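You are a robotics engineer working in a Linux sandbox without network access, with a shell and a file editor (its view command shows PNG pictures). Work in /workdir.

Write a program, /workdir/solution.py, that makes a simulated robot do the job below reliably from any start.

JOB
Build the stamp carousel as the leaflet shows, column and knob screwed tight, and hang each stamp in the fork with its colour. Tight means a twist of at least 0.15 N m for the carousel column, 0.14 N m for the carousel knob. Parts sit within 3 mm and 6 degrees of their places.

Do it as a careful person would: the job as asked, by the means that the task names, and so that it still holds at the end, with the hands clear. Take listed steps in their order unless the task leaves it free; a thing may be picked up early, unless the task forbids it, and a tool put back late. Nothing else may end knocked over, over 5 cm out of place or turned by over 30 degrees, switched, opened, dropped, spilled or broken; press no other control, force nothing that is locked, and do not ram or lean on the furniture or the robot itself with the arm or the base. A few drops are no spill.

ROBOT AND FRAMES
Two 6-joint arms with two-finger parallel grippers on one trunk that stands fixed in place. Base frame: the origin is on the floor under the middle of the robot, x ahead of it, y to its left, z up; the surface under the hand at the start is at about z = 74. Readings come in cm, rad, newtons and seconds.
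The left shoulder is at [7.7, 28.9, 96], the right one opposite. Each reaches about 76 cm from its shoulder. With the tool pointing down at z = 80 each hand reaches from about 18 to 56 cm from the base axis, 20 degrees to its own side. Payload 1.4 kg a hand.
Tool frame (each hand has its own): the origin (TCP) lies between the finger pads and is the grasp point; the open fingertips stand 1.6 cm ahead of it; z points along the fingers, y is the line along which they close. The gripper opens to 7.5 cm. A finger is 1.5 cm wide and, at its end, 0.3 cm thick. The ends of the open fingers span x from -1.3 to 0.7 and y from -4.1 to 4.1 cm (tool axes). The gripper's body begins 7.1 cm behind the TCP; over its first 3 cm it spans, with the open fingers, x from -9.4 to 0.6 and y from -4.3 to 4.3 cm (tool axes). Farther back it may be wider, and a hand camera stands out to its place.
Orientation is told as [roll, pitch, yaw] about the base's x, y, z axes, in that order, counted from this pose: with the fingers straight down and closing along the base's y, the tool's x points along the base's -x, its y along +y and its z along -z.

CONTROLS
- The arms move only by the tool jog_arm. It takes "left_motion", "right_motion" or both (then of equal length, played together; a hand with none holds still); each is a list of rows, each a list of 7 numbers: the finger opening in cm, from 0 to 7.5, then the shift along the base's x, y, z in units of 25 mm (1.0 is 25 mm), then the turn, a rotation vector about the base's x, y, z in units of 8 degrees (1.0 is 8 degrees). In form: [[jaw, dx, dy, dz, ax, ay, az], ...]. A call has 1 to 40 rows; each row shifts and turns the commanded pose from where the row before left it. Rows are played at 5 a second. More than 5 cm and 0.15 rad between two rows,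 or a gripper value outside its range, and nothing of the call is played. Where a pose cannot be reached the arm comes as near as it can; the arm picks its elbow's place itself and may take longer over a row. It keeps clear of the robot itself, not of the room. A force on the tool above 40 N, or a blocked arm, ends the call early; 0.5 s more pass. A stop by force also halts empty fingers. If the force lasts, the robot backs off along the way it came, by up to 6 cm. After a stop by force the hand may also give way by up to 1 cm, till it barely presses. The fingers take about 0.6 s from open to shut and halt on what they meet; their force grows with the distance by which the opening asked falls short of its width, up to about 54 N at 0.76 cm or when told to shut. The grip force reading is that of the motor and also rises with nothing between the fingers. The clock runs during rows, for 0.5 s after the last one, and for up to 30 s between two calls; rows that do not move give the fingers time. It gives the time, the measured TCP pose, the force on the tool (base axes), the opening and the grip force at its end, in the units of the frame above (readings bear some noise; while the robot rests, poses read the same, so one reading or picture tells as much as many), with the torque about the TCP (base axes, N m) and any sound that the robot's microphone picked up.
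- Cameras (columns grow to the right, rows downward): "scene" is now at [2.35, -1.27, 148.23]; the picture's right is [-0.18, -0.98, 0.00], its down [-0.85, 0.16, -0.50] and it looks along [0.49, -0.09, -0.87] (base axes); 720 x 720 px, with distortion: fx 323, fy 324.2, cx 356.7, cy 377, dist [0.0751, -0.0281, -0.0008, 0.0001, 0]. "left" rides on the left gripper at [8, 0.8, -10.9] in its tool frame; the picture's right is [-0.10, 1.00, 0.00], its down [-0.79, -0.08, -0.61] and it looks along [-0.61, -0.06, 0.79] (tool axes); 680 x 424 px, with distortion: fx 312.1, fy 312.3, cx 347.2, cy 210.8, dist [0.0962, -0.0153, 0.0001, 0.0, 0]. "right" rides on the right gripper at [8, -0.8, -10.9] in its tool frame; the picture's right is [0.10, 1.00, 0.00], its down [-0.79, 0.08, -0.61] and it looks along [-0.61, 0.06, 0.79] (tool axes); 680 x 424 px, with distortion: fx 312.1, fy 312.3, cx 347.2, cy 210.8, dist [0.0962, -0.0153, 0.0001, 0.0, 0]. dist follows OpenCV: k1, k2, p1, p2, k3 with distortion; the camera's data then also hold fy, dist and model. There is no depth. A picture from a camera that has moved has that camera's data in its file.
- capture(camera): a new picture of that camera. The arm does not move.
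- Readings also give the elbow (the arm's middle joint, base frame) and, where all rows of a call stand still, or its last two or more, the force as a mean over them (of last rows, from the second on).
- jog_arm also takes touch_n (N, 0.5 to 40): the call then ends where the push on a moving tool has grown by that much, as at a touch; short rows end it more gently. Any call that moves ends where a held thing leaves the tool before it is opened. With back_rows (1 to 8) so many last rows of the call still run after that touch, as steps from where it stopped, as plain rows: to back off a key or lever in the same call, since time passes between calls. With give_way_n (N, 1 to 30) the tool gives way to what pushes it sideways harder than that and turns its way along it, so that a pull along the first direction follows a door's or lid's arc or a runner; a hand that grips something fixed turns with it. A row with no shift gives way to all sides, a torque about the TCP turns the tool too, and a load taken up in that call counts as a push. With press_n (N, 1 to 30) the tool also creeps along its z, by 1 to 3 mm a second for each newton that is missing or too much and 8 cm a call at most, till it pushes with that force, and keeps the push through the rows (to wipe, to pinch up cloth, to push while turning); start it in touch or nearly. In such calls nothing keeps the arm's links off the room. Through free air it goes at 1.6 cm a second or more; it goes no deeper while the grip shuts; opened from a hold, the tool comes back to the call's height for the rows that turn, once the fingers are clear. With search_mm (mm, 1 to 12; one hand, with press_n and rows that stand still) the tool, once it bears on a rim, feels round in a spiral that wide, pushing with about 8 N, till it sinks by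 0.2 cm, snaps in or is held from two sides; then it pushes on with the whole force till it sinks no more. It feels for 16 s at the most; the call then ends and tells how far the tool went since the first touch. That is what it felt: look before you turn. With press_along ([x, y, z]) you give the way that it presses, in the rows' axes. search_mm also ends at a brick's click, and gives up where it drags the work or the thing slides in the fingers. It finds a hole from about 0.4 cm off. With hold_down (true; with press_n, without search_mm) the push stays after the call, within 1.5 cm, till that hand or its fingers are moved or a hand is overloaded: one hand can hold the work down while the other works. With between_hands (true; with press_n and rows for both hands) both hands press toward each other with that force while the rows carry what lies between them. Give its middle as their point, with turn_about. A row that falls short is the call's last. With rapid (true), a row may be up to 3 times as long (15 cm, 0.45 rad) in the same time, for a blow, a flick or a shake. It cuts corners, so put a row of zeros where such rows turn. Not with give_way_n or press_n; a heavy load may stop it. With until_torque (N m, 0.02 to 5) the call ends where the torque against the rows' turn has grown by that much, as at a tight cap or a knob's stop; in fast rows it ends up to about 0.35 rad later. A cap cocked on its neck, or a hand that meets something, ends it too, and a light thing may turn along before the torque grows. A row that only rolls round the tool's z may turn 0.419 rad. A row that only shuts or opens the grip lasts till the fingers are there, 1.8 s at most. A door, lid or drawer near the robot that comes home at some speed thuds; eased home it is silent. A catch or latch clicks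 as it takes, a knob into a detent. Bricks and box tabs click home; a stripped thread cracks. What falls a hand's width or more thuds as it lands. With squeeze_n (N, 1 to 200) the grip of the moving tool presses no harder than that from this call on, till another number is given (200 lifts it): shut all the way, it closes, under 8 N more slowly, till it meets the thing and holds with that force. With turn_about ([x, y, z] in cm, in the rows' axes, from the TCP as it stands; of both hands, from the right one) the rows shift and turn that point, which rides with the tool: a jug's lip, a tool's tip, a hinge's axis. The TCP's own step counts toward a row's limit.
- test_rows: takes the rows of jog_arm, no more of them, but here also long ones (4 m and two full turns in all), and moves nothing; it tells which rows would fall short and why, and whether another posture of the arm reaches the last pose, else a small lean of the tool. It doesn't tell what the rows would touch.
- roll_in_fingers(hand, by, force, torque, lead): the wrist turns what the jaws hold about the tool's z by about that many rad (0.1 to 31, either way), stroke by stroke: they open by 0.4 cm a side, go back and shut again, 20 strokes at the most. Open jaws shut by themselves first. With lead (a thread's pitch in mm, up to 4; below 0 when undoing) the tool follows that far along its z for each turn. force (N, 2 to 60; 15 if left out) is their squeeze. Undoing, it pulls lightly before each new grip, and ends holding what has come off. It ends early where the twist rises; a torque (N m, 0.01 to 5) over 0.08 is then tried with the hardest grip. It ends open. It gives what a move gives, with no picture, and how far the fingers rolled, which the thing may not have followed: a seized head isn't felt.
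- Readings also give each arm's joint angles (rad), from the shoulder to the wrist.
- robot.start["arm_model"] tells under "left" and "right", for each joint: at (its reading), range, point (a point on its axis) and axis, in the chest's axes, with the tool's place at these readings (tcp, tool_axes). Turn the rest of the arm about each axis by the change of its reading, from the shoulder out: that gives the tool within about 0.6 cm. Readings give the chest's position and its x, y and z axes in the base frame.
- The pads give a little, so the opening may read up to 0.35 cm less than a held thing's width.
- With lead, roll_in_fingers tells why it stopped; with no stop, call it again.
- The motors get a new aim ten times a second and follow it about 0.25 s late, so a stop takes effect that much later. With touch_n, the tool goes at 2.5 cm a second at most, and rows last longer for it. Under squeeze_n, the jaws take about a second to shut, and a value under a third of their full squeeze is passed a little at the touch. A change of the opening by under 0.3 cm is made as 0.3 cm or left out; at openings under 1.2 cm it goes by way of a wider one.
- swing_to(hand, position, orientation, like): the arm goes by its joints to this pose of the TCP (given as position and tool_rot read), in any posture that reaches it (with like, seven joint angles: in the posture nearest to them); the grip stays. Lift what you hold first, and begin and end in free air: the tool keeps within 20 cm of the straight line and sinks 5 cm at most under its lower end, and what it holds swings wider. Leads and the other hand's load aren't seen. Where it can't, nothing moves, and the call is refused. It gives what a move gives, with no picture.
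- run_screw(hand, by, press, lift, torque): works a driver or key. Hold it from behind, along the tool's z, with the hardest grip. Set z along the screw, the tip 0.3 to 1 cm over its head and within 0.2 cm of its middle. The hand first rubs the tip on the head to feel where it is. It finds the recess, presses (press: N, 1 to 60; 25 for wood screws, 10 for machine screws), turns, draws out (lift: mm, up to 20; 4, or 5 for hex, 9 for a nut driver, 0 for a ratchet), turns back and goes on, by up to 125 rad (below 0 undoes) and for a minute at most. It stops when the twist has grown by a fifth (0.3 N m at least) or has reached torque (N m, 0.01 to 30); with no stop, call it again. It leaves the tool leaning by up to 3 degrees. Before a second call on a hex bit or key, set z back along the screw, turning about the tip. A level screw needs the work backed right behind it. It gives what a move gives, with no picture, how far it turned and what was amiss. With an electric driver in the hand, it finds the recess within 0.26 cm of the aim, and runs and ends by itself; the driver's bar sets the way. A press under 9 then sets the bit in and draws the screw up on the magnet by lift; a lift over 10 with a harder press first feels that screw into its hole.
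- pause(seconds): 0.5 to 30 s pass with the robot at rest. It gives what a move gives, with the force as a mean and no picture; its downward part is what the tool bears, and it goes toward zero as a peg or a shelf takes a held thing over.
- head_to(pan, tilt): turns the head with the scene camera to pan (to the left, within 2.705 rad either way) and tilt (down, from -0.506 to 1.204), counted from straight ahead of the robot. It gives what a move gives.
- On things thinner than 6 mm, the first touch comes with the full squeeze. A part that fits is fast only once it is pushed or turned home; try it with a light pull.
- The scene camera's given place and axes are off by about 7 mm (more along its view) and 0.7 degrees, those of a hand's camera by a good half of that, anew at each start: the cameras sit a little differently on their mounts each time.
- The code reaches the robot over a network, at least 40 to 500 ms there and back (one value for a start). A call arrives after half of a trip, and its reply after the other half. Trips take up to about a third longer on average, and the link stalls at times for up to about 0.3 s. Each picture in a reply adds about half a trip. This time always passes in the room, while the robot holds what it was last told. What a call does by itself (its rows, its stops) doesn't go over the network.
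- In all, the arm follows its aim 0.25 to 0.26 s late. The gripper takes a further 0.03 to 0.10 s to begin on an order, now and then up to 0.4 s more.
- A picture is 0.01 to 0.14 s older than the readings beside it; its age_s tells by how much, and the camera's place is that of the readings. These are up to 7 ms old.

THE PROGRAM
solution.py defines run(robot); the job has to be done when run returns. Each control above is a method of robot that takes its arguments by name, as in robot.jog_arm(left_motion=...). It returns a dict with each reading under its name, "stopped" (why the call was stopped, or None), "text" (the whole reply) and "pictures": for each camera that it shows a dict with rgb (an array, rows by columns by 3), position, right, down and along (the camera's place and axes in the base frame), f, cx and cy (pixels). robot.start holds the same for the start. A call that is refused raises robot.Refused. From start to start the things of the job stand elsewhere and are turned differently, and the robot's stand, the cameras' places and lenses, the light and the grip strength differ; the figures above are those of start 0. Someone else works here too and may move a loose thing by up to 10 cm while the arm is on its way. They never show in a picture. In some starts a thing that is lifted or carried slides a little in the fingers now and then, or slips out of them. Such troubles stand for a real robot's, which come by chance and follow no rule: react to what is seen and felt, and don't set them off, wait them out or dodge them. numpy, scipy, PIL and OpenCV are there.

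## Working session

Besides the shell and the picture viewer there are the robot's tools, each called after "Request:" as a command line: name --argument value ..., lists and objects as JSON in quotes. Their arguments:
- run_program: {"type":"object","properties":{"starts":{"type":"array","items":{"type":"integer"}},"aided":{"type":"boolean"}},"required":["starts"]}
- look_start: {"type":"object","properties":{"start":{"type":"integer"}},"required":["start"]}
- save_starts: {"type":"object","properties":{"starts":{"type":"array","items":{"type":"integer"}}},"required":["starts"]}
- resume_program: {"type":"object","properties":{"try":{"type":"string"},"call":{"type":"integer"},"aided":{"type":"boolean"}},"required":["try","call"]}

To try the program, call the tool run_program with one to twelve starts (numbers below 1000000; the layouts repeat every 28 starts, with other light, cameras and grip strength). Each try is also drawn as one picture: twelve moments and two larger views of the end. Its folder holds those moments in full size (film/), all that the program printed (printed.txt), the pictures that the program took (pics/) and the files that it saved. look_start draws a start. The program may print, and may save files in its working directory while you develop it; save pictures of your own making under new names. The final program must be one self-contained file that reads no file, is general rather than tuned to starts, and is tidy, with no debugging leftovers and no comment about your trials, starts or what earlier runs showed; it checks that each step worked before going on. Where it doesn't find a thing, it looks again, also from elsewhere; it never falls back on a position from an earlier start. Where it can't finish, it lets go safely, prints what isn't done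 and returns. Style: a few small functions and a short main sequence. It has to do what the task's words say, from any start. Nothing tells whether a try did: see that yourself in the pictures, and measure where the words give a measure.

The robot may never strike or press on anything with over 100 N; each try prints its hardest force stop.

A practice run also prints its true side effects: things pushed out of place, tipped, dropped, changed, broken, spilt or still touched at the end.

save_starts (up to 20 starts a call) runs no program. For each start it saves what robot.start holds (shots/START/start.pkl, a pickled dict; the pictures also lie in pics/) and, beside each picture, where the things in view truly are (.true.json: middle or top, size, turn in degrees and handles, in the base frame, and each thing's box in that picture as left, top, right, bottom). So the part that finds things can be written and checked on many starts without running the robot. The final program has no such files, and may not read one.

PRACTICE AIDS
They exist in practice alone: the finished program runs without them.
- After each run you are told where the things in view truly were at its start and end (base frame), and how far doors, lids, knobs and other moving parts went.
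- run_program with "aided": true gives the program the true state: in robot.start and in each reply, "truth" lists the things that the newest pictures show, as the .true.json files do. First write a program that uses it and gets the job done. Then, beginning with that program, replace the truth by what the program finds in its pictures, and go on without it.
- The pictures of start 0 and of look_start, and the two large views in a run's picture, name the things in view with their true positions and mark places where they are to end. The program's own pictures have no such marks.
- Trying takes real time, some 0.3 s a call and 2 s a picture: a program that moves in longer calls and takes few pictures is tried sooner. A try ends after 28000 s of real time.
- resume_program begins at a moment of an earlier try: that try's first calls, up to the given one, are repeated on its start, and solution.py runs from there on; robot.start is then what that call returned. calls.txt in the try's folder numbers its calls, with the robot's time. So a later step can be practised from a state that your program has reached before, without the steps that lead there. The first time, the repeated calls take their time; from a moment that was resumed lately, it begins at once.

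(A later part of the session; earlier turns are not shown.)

```bash
cd /workdir; cat src/a_geo.py src/b_see.py
```

```text
"""Builds the stamp carousel and hangs each stamp in the fork of its colour.

One Kalman filter holds the errors of both arms, of the three cameras and of every thing's pose.
It is fed by fitting the things' outlines to the pictures; all moves are planned on what it holds.
Lengths are in cm, angles in rad, and a pose is a 4 x 4 matrix or a stack of them.
"""
from collections import namedtuple
from contextlib import suppress
from functools import cached_property, lru_cache
from itertools import groupby

import cv2
import numpy as np
from numpy.linalg import inv, norm
from scipy.spatial import ConvexHull, cKDTree
from scipy.spatial.transform import Rotation

X, Y, Z = 0, 1, 2
EYE = np.eye(4)
UP = np.array([0., 0., 1.])
TABLE = 74.0
RANDOM = np.random.default_rng(0)


# ---------------------------------------------------------------- geometry

def shift(x=0., y=0., z=0.):
    offset = np.stack(np.broadcast_arrays(x, y, z), -1)
    pose = np.tile(EYE, offset.shape[:-1] + (1, 1))
    pose[..., :3, 3] = offset
    return pose


def turn(axis, angle):
    pose = np.tile(EYE, np.shape(angle) + (1, 1))
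    i, j = (axis + 1) % 3, (axis + 2) % 3
    pose[..., i, i] = pose[..., j, j] = np.cos(angle)
    pose[..., j, i] = np.sin(angle)
    pose[..., i, j] = -np.sin(angle)
    return pose


def twist(step):
    """The pose that a shift and a rotation vector, six numbers in all, stand for."""
    pose = shift(*step[..., :3].T)
    pose[..., :3, :3] = Rotation.from_rotvec(step[..., 3:]).as_matrix()
    return pose


def untwist(pose):
    return np.concatenate([pose[..., :3, 3], Rotation.from_matrix(pose[..., :3, :3]).as_rotvec()], -1)


def adjoint(pose):
    """Carries a small twist from the frame of the pose to the base frame."""
    matrix = np.kron(np.eye(2), pose[:3, :3])
    matrix[:3, 3:] = np.cross(pose[:3, 3], pose[:3, :3].T).T
    return matrix


def apply(pose, points):
    return np.asarray(points, float) @ np.swapaxes(pose[..., :3, :3], -1, -2) + pose[..., None, :3, 3]


def unit(vectors):
    return vectors / np.maximum(norm(vectors, axis=-1, keepdims=True), 1e-9)


def circle(count):
    return np.arange(count) * 2 * np.pi / count


def tilt(pose):
    return np.arccos(np.clip(pose[..., Z, Z], -1, 1))


def upright(pose):
    """The turn about z that comes nearest to the pose."""
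    return turn(Z, np.arctan2(pose[Y, X], pose[X, X]))


def grid(*axes):
    return np.stack(np.meshgrid(*axes, indexing="ij"), -1).reshape(-1, len(axes)).astype(float)


# ---------------------------------------------------------------- shapes

class Shape:
    """Edges to look for in pictures, and convex solids that hide things and must not be hit."""

    def __init__(self):
        self.edges = np.zeros((0, 4, 3))  # point, tangent and the normals of the two faces that meet there
        self.solids = []
        self.skin = np.zeros((0, 3))

    def edge(self, points, tangents, one, other, crease=False):
        """An edge shows where just one of its faces does; a crease shows with its second face."""
        self.edges = np.vstack([self.edges, np.stack(
            np.broadcast_arrays(points, tangents, -other if crease else one, other), 1)])

    def line(self, corners, one=UP, other=-UP, step=0.25):
        corners = np.array(corners, float)
        for a, b in zip(corners, corners[1:]):
            count = int(np.clip(round(norm(b - a) / step), 1, 40))
            self.edge(a + (b - a) * (np.arange(count)[:, None] + 0.5) / count, unit(b - a), one, other)
        return self

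    def solid(self, corners, step=0.4):
        hull = ConvexHull(corners)
        middle = corners.mean(0)
        radius = norm(corners - middle, axis=1).max()
        self.solids.append((np.unique(hull.equations.round(5), axis=0), middle, radius))
        shares = np.linspace(0, 1, int(3 * radius / step) + 2)
        a, b = grid(shares, shares).T
        points = (np.c_[a * b, a * (1 - b), 1 - a] @ corners[hull.simplices]).reshape(-1, 3)
        points = np.vstack([corners, points])
        self.skin = np.vstack([self.skin, points[np.unique((points / step).round(), axis=0, return_index=True)[1]]])
        return self

    def lathe(self, profile, creases=(), at=(0, 0, 0)):
        """A body of revolution, from its (radius, height) profile."""
        def swept(pair, angles):
            return np.c_[pair[0] * np.cos(angles), pair[0] * np.sin(angles), pair[1] + 0 * angles]

        profile = np.array(profile, float)
        slopes = unit(np.diff(profile, axis=0))
        normals = slopes[:, ::-1] * [1, -1]
        for i in range(1, len(profile) - 1):
            ring = circle(int(8 + 22 * profile[i, 0]))
            self.edge(at + swept(profile[i], ring), swept([1, 0], ring + np.pi / 2),
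                      swept(normals[i - 1], ring), swept(normals[i], ring), i in creases)
        ring = circle(40)
        for low, high, slope, normal in zip(profile, profile[1:], slopes, normals):
            if slope[1] > 0:
                count = round(norm(high - low) / 0.25)
                for k in range(count):
                    self.edge(swept(low + (high - low) * (k + 0.5) / count, ring), swept(slope, ring),
                              swept(normal, ring - ring[1] / 2), swept(normal, ring + ring[1] / 2))
                self.solid(np.vstack([swept(low, ring[::2]), swept(high, ring[::2])]))
        return self

    def block(self, half_x, half_y, height, step=0.25):
        corners = np.array([[1, 1, 0], [-1, 1, 0], [-1, -1, 0], [1, -1, 0]]) * [half_x, half_y, 0]
        for a, b in zip(corners, np.roll(corners, -1, 0)):
            side = np.cross(unit(b - a), UP)
            self.line([a, b], side, -UP, step)
            self.line([a + UP * height, b + UP * height], side, UP, step)
            self.line([a, a + UP * height], side, unit(a - b), step)
        return self.solid(np.vstack([corners, corners + UP * height]), 1.6 * step)

    @cached_property
    def ball(self):
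        middle = (self.skin.min(0) + self.skin.max(0)) / 2
        return middle, norm(self.skin - middle, axis=1).max()

    def hides(self, eye, points, grow):
        """Which of the points lie behind the shape, seen from the eye."""
        def near(middle, radius):
            return np.flatnonzero(norm(middle - eye) ** 2 - (rays @ (middle - eye)) ** 2 < (radius + abs(grow)) ** 2)

        hidden = np.zeros(len(points), bool)
        rays = unit(points - eye)
        for planes, middle, radius in self.solids if len(near(*self.ball)) else ():
            which = near(middle, radius)
            there = points[which] @ planes[:, :3].T + planes[:, 3] - grow
            here = eye @ planes[:, :3].T + planes[:, 3] - grow
            crossing = there / np.where(there == here, 1e-9, there - here)
            hidden[which] |= (np.where(there > here, crossing, 0).max(1, initial=0)
                              < np.where(there < here, crossing, 1).min(1, initial=1))
        return hidden


# Colours as shares of the table's; the first eight in their order round the wheel.
COLOURS = {"red": (.76, .25, .27), "orange": (.97, .54, .28), "yellow": (.94, .83, .27), "green": (.30, .59, .33),
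           "teal": (.24, .62, .64), "blue": (.27, .39, .75), "purple": (.51, .32, .69), "pink": (.95, .51, .74),
           "black": (.29, .30, .31), "white": (.90, .93, .97), "steel": (.58, .53, .48),
           "brass": (.70, .55, .22), "shadow": (.20, .13, .04), "wood": (.80, .63, .43), "table": (.9, .9, .9)}
STAMP_COLOURS = list(COLOURS)[:8]
BOARD = (9.0, 38.0, 0.6)  # half depth, half width, height
BOSS, STUD = 2.2, 3.4  # heights on the foot
SHOULDER, SPINDLE, COLUMN = 8.0, 12.7, 13.6  # heights on the column
COLLAR, PLATE, HUB, KNOB = 1.2, 0.31, 2.2, 2.08
CHIN = 4.65  # a stamp hangs by the underside of its head, this far over its sole
DOT, FORK, MOUTH = 4.3, 6.55, 8.33  # radii on the wheel
SIDES = turn(Z, -circle(4)) @ shift(1.4, 0, 1.05)  # the sides of a stamp's block, each facing along its x
LABEL = grid([0], np.linspace(-.8, .8, 5), (-.25, 0, .25))  # spots on a side that its label would cover

# paint: spots with their radii and colours; rests: the poses in which it can lie; width: its width where it is
# gripped; floor: how far down on it the fingertips go; weight: in newtons; base: what it goes on; place: where on that.
Kind = namedtuple("Kind", "shape paint rests width floor weight base place", defaults=(None,) * 5)


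def lying(height, lean=np.pi / 2):
    return turn(Z, circle(24)) @ shift(z=height) @ turn(Y, lean)


def wheel_shape():
    shape = Shape().lathe([(0, PLATE), (1.29, PLATE), (1.29, HUB), (.58, HUB), (0, HUB)], (2, 3))
    prong = np.array([[5.9, .53, PLATE], [7.68, .53, PLATE], [MOUTH, 1.03, PLATE]])
    tooth = np.vstack([prong, apply(turn(Z, np.pi / 4), prong[::-1] * [1, -1, 1])])
    for fork in turn(Z, circle(8)):
        shape.lathe([(1, PLATE), (.8, PLATE), (0, PLATE)], (1,), fork[:3, X] * DOT)
        shape.line(apply(fork, np.vstack([prong[0] * [1, -1, 1], tooth])))
        shape.solid(apply(fork, np.vstack([tooth, tooth * [1, 1, 0]])))
    return shape.solid(apply(turn(Z, circle(16)), [[5.9, 0, 0], [5.9, 0, PLATE]]).reshape(-1, 3))


def board_shape():
    """The board with the pegs on which wheel and column wait."""
    shape = Shape().block(*BOARD, .5)
    for x, y, half, height in ((0, 17, 2.2, .8), (0, 17, .6, 1.8), (-4, -11.5, .4, 1.1)):
        shape.solid(grid((-half, half), (-half, half), (0, height)) + (x, y, BOARD[Z]))
    return shape


def leaflet_shape():
    sheet = shift(z=.5) @ turn(Y, .543)
    shape = Shape().solid(apply(sheet, grid((0, .4), (-21, 21), (0, 30.4))), 1.2)
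    shape.line(apply(sheet, [(0, 21, 12), (0, 21, 30.4), (0, -21, 30.4), (0, -21, 12)]), step=1)
    for height in (9.4, 17.9):
        shape.line(apply(sheet, [(0, 20, height), (0, -20, height)]), step=2)
    return shape


def catalogue():
    foot = Shape().lathe([(0, 0), (6.18, 0), (6.18, .81), (1.6, 1.6), (1.4, BOSS), (.39, BOSS), (.39, STUD), (0, STUD)])
    column = Shape().lathe([(0, 0), (1.24, 0), (1.24, SHOULDER - .1), (1.14, SHOULDER), (.5, SHOULDER),
                            (.5, SPINDLE - .1), (.39, SPINDLE), (.39, COLUMN - .1), (.3, COLUMN), (0, COLUMN)],
                           (3, 6, 8))
    collar = Shape().lathe([(0, 0), (1.06, 0), (1.06, COLLAR), (.56, COLLAR), (0, COLLAR)], (2, 3))
    knob = Shape().lathe([(0, 0), (.42, 0), (1.46, 0), (1.46, 1.69), (1.03, KNOB), (0, KNOB)], (1, 3))
    stamp = Shape().block(1.37, 1.37, 1.78).lathe([(0, 1.78), (.78, 1.78), (.45, 2.45), (.45, CHIN), (1.12, CHIN),
                                                   (1.14, 5.63), (.91, 6.19), (0, 6.4)])
    dots = [((DOT * np.cos(a), DOT * np.sin(a), PLATE), .3, colour) for a, colour in zip(circle(8), STAMP_COLOURS)]
    kinds = {
        "board": Kind(board_shape(), [((0, 0, .6), (6, 35, 0), "wood")], [EYE]),
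        "leaflet": Kind(leaflet_shape(), [((11.2, 15.3, 19.1), 1, "black")], turn(Z, np.arange(-.24, .25, .06))),
        "foot": Kind(foot, [((0, 0, 1), 3, "black")], [EYE], .78, BOSS + .15, 9.5),
        "wheel": Kind(wheel_shape(), [((0, 0, PLATE), 2.4, "white")] + dots, turn(Z, circle(40)),
                      2.58, .6, 1.7, "column", shift(z=SHOULDER + COLLAR))}
    for colour, fork in zip(STAMP_COLOURS, turn(Z, circle(8))):
        kinds[colour + " stamp"] = Kind(stamp, [((0, 0, 5.4), .4, colour)],
                                        [*turn(Z, circle(24)[:6]), *lying(1.49, 1.64)],
                                        2.28, CHIN, .25, "wheel", fork @ shift(FORK, 0, PLATE - CHIN))
    kinds["knob"] = Kind(knob, [((0, 0, 1), .7, "black"), ((0, 0, KNOB), .15, "black")],
                         [EYE, shift(z=KNOB) @ turn(Y, np.pi), *lying(1.46)],
                         2.92, .3, .25, "column", shift(z=SPINDLE))
    kinds["column"] = Kind(column, [((0, 0, 7.2), .8, "steel")], [EYE, *lying(1.24)],
                           2.48, 6.3, 3.3, "foot", shift(z=BOSS))
    for name, height in (("first collar", SHOULDER), ("second collar", SHOULDER + COLLAR + HUB)):
        kinds[name] = Kind(collar, [((0, 0, .8), .65, "brass"), ((0, 0, COLLAR), .1, "shadow")], [EYE, *lying(1.06)],
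                           2.12, .2, .25, "column", shift(z=height))
    return kinds


@lru_cache(maxsize=None)
def hand_shape(gap):
    """Fingers, gripper body and camera in the tool frame, with the fingers' outline as that camera sees it."""
    outline = [[(.52, 0, 1.56), (-.11, 0, 1.56)], [(-.62, 0, 1.4), (-1.77, 0, .1), (-3.27, 0, -2.3)],
               [(.62, .263, 1.5), (.81, .442, -.4)], [(.81, .588, -1.3), (.81, 1.757, -4.1)]]
    cuts = [grid((back, .62), (0, thick), (z,))
            for z, back, thick in ((1.6, -.5, .3), (-1, -2.6, .65), (-4.8, -5.5, 2.25), (-7.1, -9.4, 2.25))]
    shape = Shape()
    for finger in (np.diag([1, side, 1, 1]) @ shift(y=gap / 2) for side in (1, -1)):
        for corners in outline:
            shape.line(apply(finger, corners), step=0.1)
        for a, b, step in zip(cuts, cuts[1:], (.6, 1.2, 2)):
            shape.solid(apply(finger, np.vstack([a, b])), step)
    shape.solid(grid((-9.4, .6), (-4.8, 4.8), (-6.2, -10.1)), 2)
    shape.solid(grid((-7.8, -1), (-3.4, 3.4), (-10.1, -19)), 2.5)
    shape.solid(grid((-1, 7), (-1.3, 1.3), (-11.3, -12.8)), 1.5)
    return shape.solid(grid((7, 10.5), (-2.1, 2.1), (-10.1, -13.6)), 1.5)


def link_shapes():
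    """Generous hulls of upper arm, forearm and wrist, each in the frame of its joint."""
    cube = grid(*[(-1, 1)] * 3)
    ends = [[(0, 0, 0), (0, 0, 26.4)], [(0, 0, 0), (6, 0, 6), (24.5, 0, 6)], [(0, 0, 0), (7.4, 0, 0), (7.4, 0, 5)]]
    return [None] + [Shape().solid(np.vstack([4 * cube + end for end in link]), 3.5) for link in ends] + [None, None]


# ---------------------------------------------------------------- what is known

SURE = 0.7  # a credit that mere shadows and look-alikes don't reach


class Belief:
    """The joint covariance of the errors of all nodes."""

    def __init__(self):
        self.nodes = []
        self.cov = np.zeros((0, 0))

    def enrol(self, node):
        self.nodes.append(node)
        self.cov = np.pad(self.cov, (0, 6))
        return slice(len(self.cov) - 6, len(self.cov))

    def sensitivity(self, node, camera):
        """How the errors move the node against the camera, as a twist in the node's frame."""
        return adjoint(inv(node.pose)) @ (node.jacobian() - camera.jacobian())

    def update(self, node, camera, fit):
        """Takes in the fit, going over it again since large errors do not add up linearly."""
        slope = self.sensitivity(node, camera)
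        doubt = slope @ self.cov @ slope.T
        seen = inv(camera.pose) @ fit.pose
        gain = self.cov @ slope.T @ inv(doubt + 1e-10 * np.eye(6))
        for _ in range(2):
            change = twist((gain @ untwist(inv(node.pose) @ camera.pose @ seen)).reshape(-1, 6))
            for other, step in zip(self.nodes, change):
                other.error = other.error @ step
        self.cov -= self.cov @ slope.T @ fit.weight @ slope @ self.cov
< truncated lines 314-323 >
..., self.shape = parent, given, EYE, shape
        self.loosen(spread)

    @property
    def local(self):
        return self.given @ self.error

    @property
    def pose(self):
        return self.parent.pose @ self.local if self.parent else self.local

    def rides_on(self, node):
        return self is node or bool(self.parent and self.parent.rides_on(node))

    def jacobian(self):
        matrix = self.parent.jacobian() if self.parent else np.zeros((6, len(self.belief.cov)))
        matrix[:, self.slot] = adjoint(self.pose)
        return matrix

    def doubt(self, local, spread):
        """The covariance for a spread that is given along the parent's axes and about the pivot."""
        carry = adjoint(shift(*self.pivot)) @ np.kron(np.eye(2), local[:3, :3].T)
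        return carry @ np.diag(np.square(spread)) @ carry.T

    def loosen(self, spread, keep=1.0):
        """Adds doubt, and keeps only a share of what was learnt."""
        cov = self.belief.cov
        cov[self.slot] *= keep
        cov[:, self.slot] *= keep
        cov[self.slot, self.slot] += self.doubt(self.given, spread)
        self.error = twist(keep * untwist(self.error))

    def put(self, parent, pose, spread):
        self.parent, self.given = parent, inv(parent.pose) @ pose if parent else pose
        self.loosen(spread, keep=0)


class Thing(Node):
    """A thing of the room; it has no shape till it has been found."""

    def __init__(self, belief, name, kind):
        super().__init__(belief)
        self.name, self.kind, self.pivot = name, kind, kind.paint[0][0]
        self.credit = self.record = 0.  # how well the last clear view bore it out, and the best one
        self.shown = 0.  # the share of its outline that the last picture should show
        self.left_at = None  # where the fingers last had it
        self.cramped = False  # whether it has to be taken with less room than usual
        self.signs = np.zeros(4)  # how much speaks for a label on each of its sides

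    @cached_property
    def base(self):
        return next(node for node in self.belief.nodes if node.name == self.kind.base)

    @property
    def home(self):
        return self.base.pose @ self.kind.place

    @property
    def held(self):
        return bool(self.parent) and not isinstance(self.parent, Thing)

    @property
    def handled(self):
        return self.left_at is not None

    @property
    def certain(self):
        return self.record > SURE and self.credit > 0.25

    @property
    def label_odds(self):
        return np.exp(2 * self.signs) / np.exp(2 * self.signs).sum()

    def put(self, parent, pose, spread):
        if self.held:
            self.left_at = pose
        super().put(parent, pose, spread)

    def forget(self):
        self.put(None, self.pose, np.zeros(6))
        self.shape, self.credit = None, 0.


# ---------------------------------------------------------------- pictures

Fit = namedtuple("Fit", "quality shown pose weight")
PLAIN = ("steel", "white")  # these look like the table, and show by their edges
GLOSSY = ("brass", "shadow")
SPOTS = grid((-1, 0, 1), (-1, 0, 1), [0])
GOOD, FAIR = 0.55, 0.44  # the least quality of a fit that finds a thing, and of one that confirms it
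UNSEEN = Fit(0, 0, None, None)


def colour_distance(seen, name):
    """How unlike the named colour the seen ones are; lacquer looks the deeper the less sheen lies on it."""
    ratios = [np.log((seen + .08) / (np.float32(COLOURS[name]) + .08 - sheen))
              for sheen in ((0, .1, .2) if name in STAMP_COLOURS else (0,))]
    return np.min([norm(ratio - 0.7 * ratio.mean(-1, keepdims=True), axis=-1) for ratio in ratios], axis=0)


def plainness(eyes):
    """From 0 to 1, how plainly a side of a stamp shows to cameras at these places in its frame."""
    return (78 * eyes[..., X] / (eyes ** 2).sum(-1) - .4).clip(0, 1)


def direction(normals):
    return np.round(np.arctan2(normals[:, 1], normals[:, 0]) * 8 / np.pi).astype(int) % 8


class Picture:
    def __init__(self, data, camera):
        self.camera = camera
        self.rgb = data["rgb"].astype(np.float32) / 255
        self.light = cv2.GaussianBlur(self.rgb ** np.float32(2.2), (0, 0), 0.7)
        self.focal, self.centre = np.array([data["f"], data["fy"]]), np.array([data["cx"], data["cy"]])
        self.lens = np.array(data["dist"], float)
        self.size = np.array(self.rgb.shape[1::-1])

    def project(self, pose, points):
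        ahead = apply(inv(self.camera.pose) @ pose, points)
        flat = ahead[..., :2] / np.maximum(ahead[..., 2:], 1e-3)
        r2 = np.minimum((flat ** 2).sum(-1, keepdims=True), 3)
        skew = self.lens[[3, 2]]
        bent = flat * (1 + self.lens[0] * r2 + self.lens[1] * r2 ** 2 + 2 * (flat.clip(-2, 2) @ skew)[..., None])
        return (bent + r2 * skew) * self.focal + self.centre

    def inside(self, pixels):
        return ((pixels > 3) & (pixels < self.size - 4)).all(-1)

    @staticmethod
    def sample(image, pixels):
        return cv2.remap(image, pixels.astype(np.float32), None, cv2.INTER_CUBIC, borderMode=cv2.BORDER_REPLICATE)

    def in_view(self, node, pose, points):
        """Which points of a node at this pose are neither out of the picture nor behind something else."""
        shown = self.inside(self.project(pose, points))
        camera = self.camera.pose
        for other in self.camera.belief.nodes:
            if other.shape and other is not node and other.name != "board" and shown.any():
                back = inv(other.pose)
                eye = apply(back @ camera, [[0, 0, 2.5 if other is self.camera.parent else 0]])[0]
                shown &= ~other.shape.hides(eye, apply(back @ pose, points), 0 if isinstance(other, Thing) else .2)
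        return shown

    def silhouette(self, shape, pose):
        eye = (inv(pose) @ self.camera.pose)[:3, 3]
        faces = np.einsum("nij,nj->ni", shape.edges[:, 2:], eye - shape.edges[:, 0]) > 0
        edges = shape.edges[faces[:, 0] != faces[:, 1]]
        own_hand = self.camera.parent and shape is self.camera.parent.shape
        return edges if own_hand else edges[~shape.hides(eye, edges[:, 0], -0.02)]

    def outline(self, node, shape, pose):
        """The edges that show at this pose, and their share of the whole silhouette."""
        edges = self.silhouette(shape, pose)
        shown = self.in_view(node, pose, edges[:, 0])
        return edges[shown], shown.sum() / max(1, len(shown))

    def pixels(self, edges, pose):
        """Where the edges lie in the picture, and their normals there."""
        pixels = self.project(pose, edges[:, 0])
        return pixels, unit(self.project(pose, edges[:, 0] + 0.01 * edges[:, 1]) - pixels)[:, ::-1] * [1, -1]

    def linearise(self, edges, pose, step):
        """Pixels and normals of the edges, and how the pixels move with the step."""
        pixels, normals = self.pixels(edges, pose @ twist(step))
        return pixels, normals, (self.project(pose @ twist(step + 1e-4 * np.eye(6)), edges[:, 0]) - pixels) / 1e-4

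    @cached_property
    def edge_maps(self):
        """Edge strength in eight directions, spread out widely, a little and not at all."""
        smooth = cv2.GaussianBlur(self.rgb, (0, 0), 0.8)
        dx, dy = cv2.Sobel(smooth, -1, 1, 0), cv2.Sobel(smooth, -1, 0, 1)
        strength = np.array([norm(dx * np.cos(a) + dy * np.sin(a), axis=2) for a in np.float32(circle(16)[:8])])
        clear = (strength - np.roll(strength, 4, 0)).clip(0) / (strength + 0.2)
        return [np.array([cv2.blur(cv2.dilate(layer, np.ones((k, k))), (k, k)) for layer in clear]) for k in (5, 3, 1)]

    def scan(self, pixels, normals, slopes, doubt):
        """The step within the doubt that lays an outline best on the picture's edges, by a narrowing random search."""
        root = np.linalg.cholesky(doubt)
        moves = root.T @ slopes.reshape(6, -1)
        sizes, axes = np.linalg.eigh(moves @ moves.T / len(pixels))
        sizes = np.sqrt(sizes.clip(1e-9))
        if sizes.max() < 0.8:
            return np.zeros(6)
        some = RANDOM.permutation(len(pixels))[:90]
        moves = np.einsum("ij,jnk->ink", (root @ axes).T, slopes[:, some])
        tries = 1.3 * RANDOM.normal(size=(int(np.clip(4 * np.prod(1 + sizes), 150, 6000)), 6))
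        for maps, reach in zip(self.edge_maps[:1] + self.edge_maps, (2.5, 1.5, .8, 0)):
            score = self.lookup(maps, direction(normals[some]), pixels[some] + np.tensordot(tries, moves, 1))
            best = tries[np.argsort(0.003 * (tries ** 2).sum(1) - score)[:12]]
            tries = np.vstack([best, best.repeat(15, 0) + RANDOM.normal(size=(180, 6)) * np.minimum(reach / sizes, .6)])
        return root @ axes @ best[0]

    def snap(self, pixels, normals, span):
        """How far along each normal the nearest strong edge lies, and how clear it is."""
        offsets = np.arange(-span - 1, span + 1.01, 0.5)
        line = pixels[:, None] + normals[:, None] * offsets[:, None]
        light = sum(self.sample(self.light, line + side * normals[:, None, ::-1] * [1, -1]) for side in (-1, 0, 1)) / 3
        level = (light[:, 4:] + light[:, :-4]).mean(2).clip(1e-3) / 2
        tint = light.mean(1, keepdims=True).clip(.005)
        rise = norm((light[:, 2:] - light[:, :-2]) * (tint.mean(2, keepdims=True) / tint) ** 0.545, axis=2)
        before, here, after = rise[:, :-2], rise[:, 1:-1], rise[:, 2:]
        strength = np.where((here > before) & (here >= after), 32 * here * level ** -0.545, 0)
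        peak = np.arange(len(pixels)), (strength * np.exp(-(offsets[2:-2] / span) ** 2)).argmax(1)
        fine = offsets[2:-2] + (0.25 * (before - after) / np.minimum(before - 2 * here + after, -1e-9)).clip(-.5, .5)
        return fine[peak], ((strength[peak] - 1.5) / 5).clip(0, 1)

    def fit(self, node, shape, pose, doubt):
        """Lays the shape's outline on the picture near the pose; the quality is the share that finds an edge."""
        edges, shown = self.outline(node, shape, pose)
        if len(edges) < 20 or shown < (0.1 if node.parent else 0.25):
            return UNSEEN
        sight = (inv(pose) @ self.camera.pose)[:3, 3] - edges[:, 0].mean(0)
        extent = norm(edges[:, 0].std(0))
        about = adjoint(shift(*edges[:, 0].mean(0)))
        flaws = np.diag(np.repeat([0.005 + 0.003 * extent + 0.0005 * norm(sight), 0.002 + 0.02 / extent], 3) ** 2)
        flaws[:3, :3] += np.outer(sight, sight) * (0.001 + 0.025 / extent) ** 2
        true_doubt, doubt = doubt, doubt + about @ flaws @ about.T
        blur = np.hypot(0.8, 0.05 * self.focal[0] / norm(sight))
        step = self.scan(*self.linearise(edges, pose, np.zeros(6)), doubt)
        edges, shown = self.outline(node, shape, pose @ twist(step))
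        if len(edges) < 20:
            return UNSEEN
        for span in (3, 3, 2, 2, 2):
            pixels, normals, slopes = self.linearise(edges, pose, step)
            slope = (slopes * normals).sum(2)
            miss, clear = self.snap(pixels, normals, round(span * blur))
            trust = clear / (1 + (2.5 * miss / span / blur) ** 2) ** 2 / (0.7 * blur) ** 2
            information = slope * trust @ slope.T
            damping = inv(np.eye(6) + information @ doubt)
            pull = damping @ slope @ (trust * (miss + step @ slope))
            step = doubt @ pull
        quality = np.mean((clear > 0.2) & (abs(miss) < blur)) - 0.01 * max(0, step @ pull - 16)
        if isinstance(node, Thing) and not node.held and quality > FAIR:
            quality -= self.off_colour(node, pose @ twist(step))
        return Fit(quality, shown, pose @ twist(true_doubt @ pull), damping @ information)

    @cached_property
    def white(self):
        """The table's colour, which is the commonest among those with much blue in them."""
        pixels = self.project(EYE, grid(np.arange(21, 70), np.arange(-45, 45), [TABLE]))
        colours = self.sample(self.rgb, np.vstack([pixels[self.inside(pixels)], self.centre])[None])[0]
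        return np.median(colours[colours[:, 2] >= np.percentile(colours[:, 2], 70)], axis=0).clip(0.05)

    def likeness(self, colour):
        """Where the picture has this colour."""
        if colour in PLAIN:
            return self.edge_maps[1].max(0).clip(.2, .6) - .2
        own, table, wood = (np.exp(-(colour_distance(self.rgb / self.white, name) / .25) ** 2)
                            for name in (colour, "table", "wood"))
        return own / (own + table + wood + 0.2)

    def lookup(self, maps, layers, pixels):
        at = pixels.round().astype(int).clip(0, self.size - 1)
        return maps[layers, at[..., 1], at[..., 0]].mean(-1)

    def promise(self, thing, pose, moves, alike):
        """How much speaks for the thing at the pose, moved in the picture by each of the moves."""
        edges = self.silhouette(thing.kind.shape, pose)
        if len(edges) < 20:
            return np.zeros(len(moves))
        pixels, normals = self.pixels(edges[::1 + len(edges) // 60], pose)
        point, radius, _ = thing.kind.paint[0]
        within = self.project(pose, point + radius * SPOTS)
        beyond = np.vstack([pixels + 4 * unit(pixels - pixels.mean(0)), 1.9 * pixels - 0.9 * pixels.mean(0)])[::3]
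        return (self.lookup(self.edge_maps[0], direction(normals), pixels + moves[:, None])
                + 0.7 * self.lookup(alike[None], 0, within + moves[:, None])
                - self.lookup(alike[None], 0, beyond + moves[:, None]))

    def off_colour(self, thing, pose):
        """How much the colours speak against the thing being at this pose."""
        eye, misses = (inv(pose) @ self.camera.pose)[:3, 3], []
        for point, radius, colour in thing.kind.paint:
            spots = point + radius * SPOTS
            before = spots + 1.8 * unit(eye - spots)
            spots = spots[self.in_view(thing, pose, before) & ~thing.kind.shape.hides(eye, before, 0)]
            if len(spots) and colour != "steel":
                seen = self.sample(self.rgb, self.project(pose, spots)[None])[0].clip(0) / self.white
                own = colour_distance(seen, colour)
                rivals = STAMP_COLOURS if colour in STAMP_COLOURS else [colour]
                nearest = np.min([colour_distance(seen, rival) for rival in rivals], axis=0)
                leeway = .55 if colour in GLOSSY else .25
                misses.append(np.percentile((own - leeway).clip(0) + 2 * (own - nearest), 35))
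        return np.mean(misses or 0)

    def label_sign(self, stamp, side):
        """Above zero if this side of the stamp shows its pale label, below zero if it shows wood."""
        spots = LABEL[self.in_view(stamp, side, LABEL)]
        if len(spots) < 5:
            return 0.
        red, _, blue = (self.sample(self.rgb, self.project(side, spots)[None])[0].clip(0) / self.white + .03).T
        pallor = np.clip(20 * (.33 - np.median(np.log(red / blue))), -4, 4)
        return pallor * plainness((inv(side) @ self.camera.pose)[:3, 3]) * len(spots) / len(LABEL)
```

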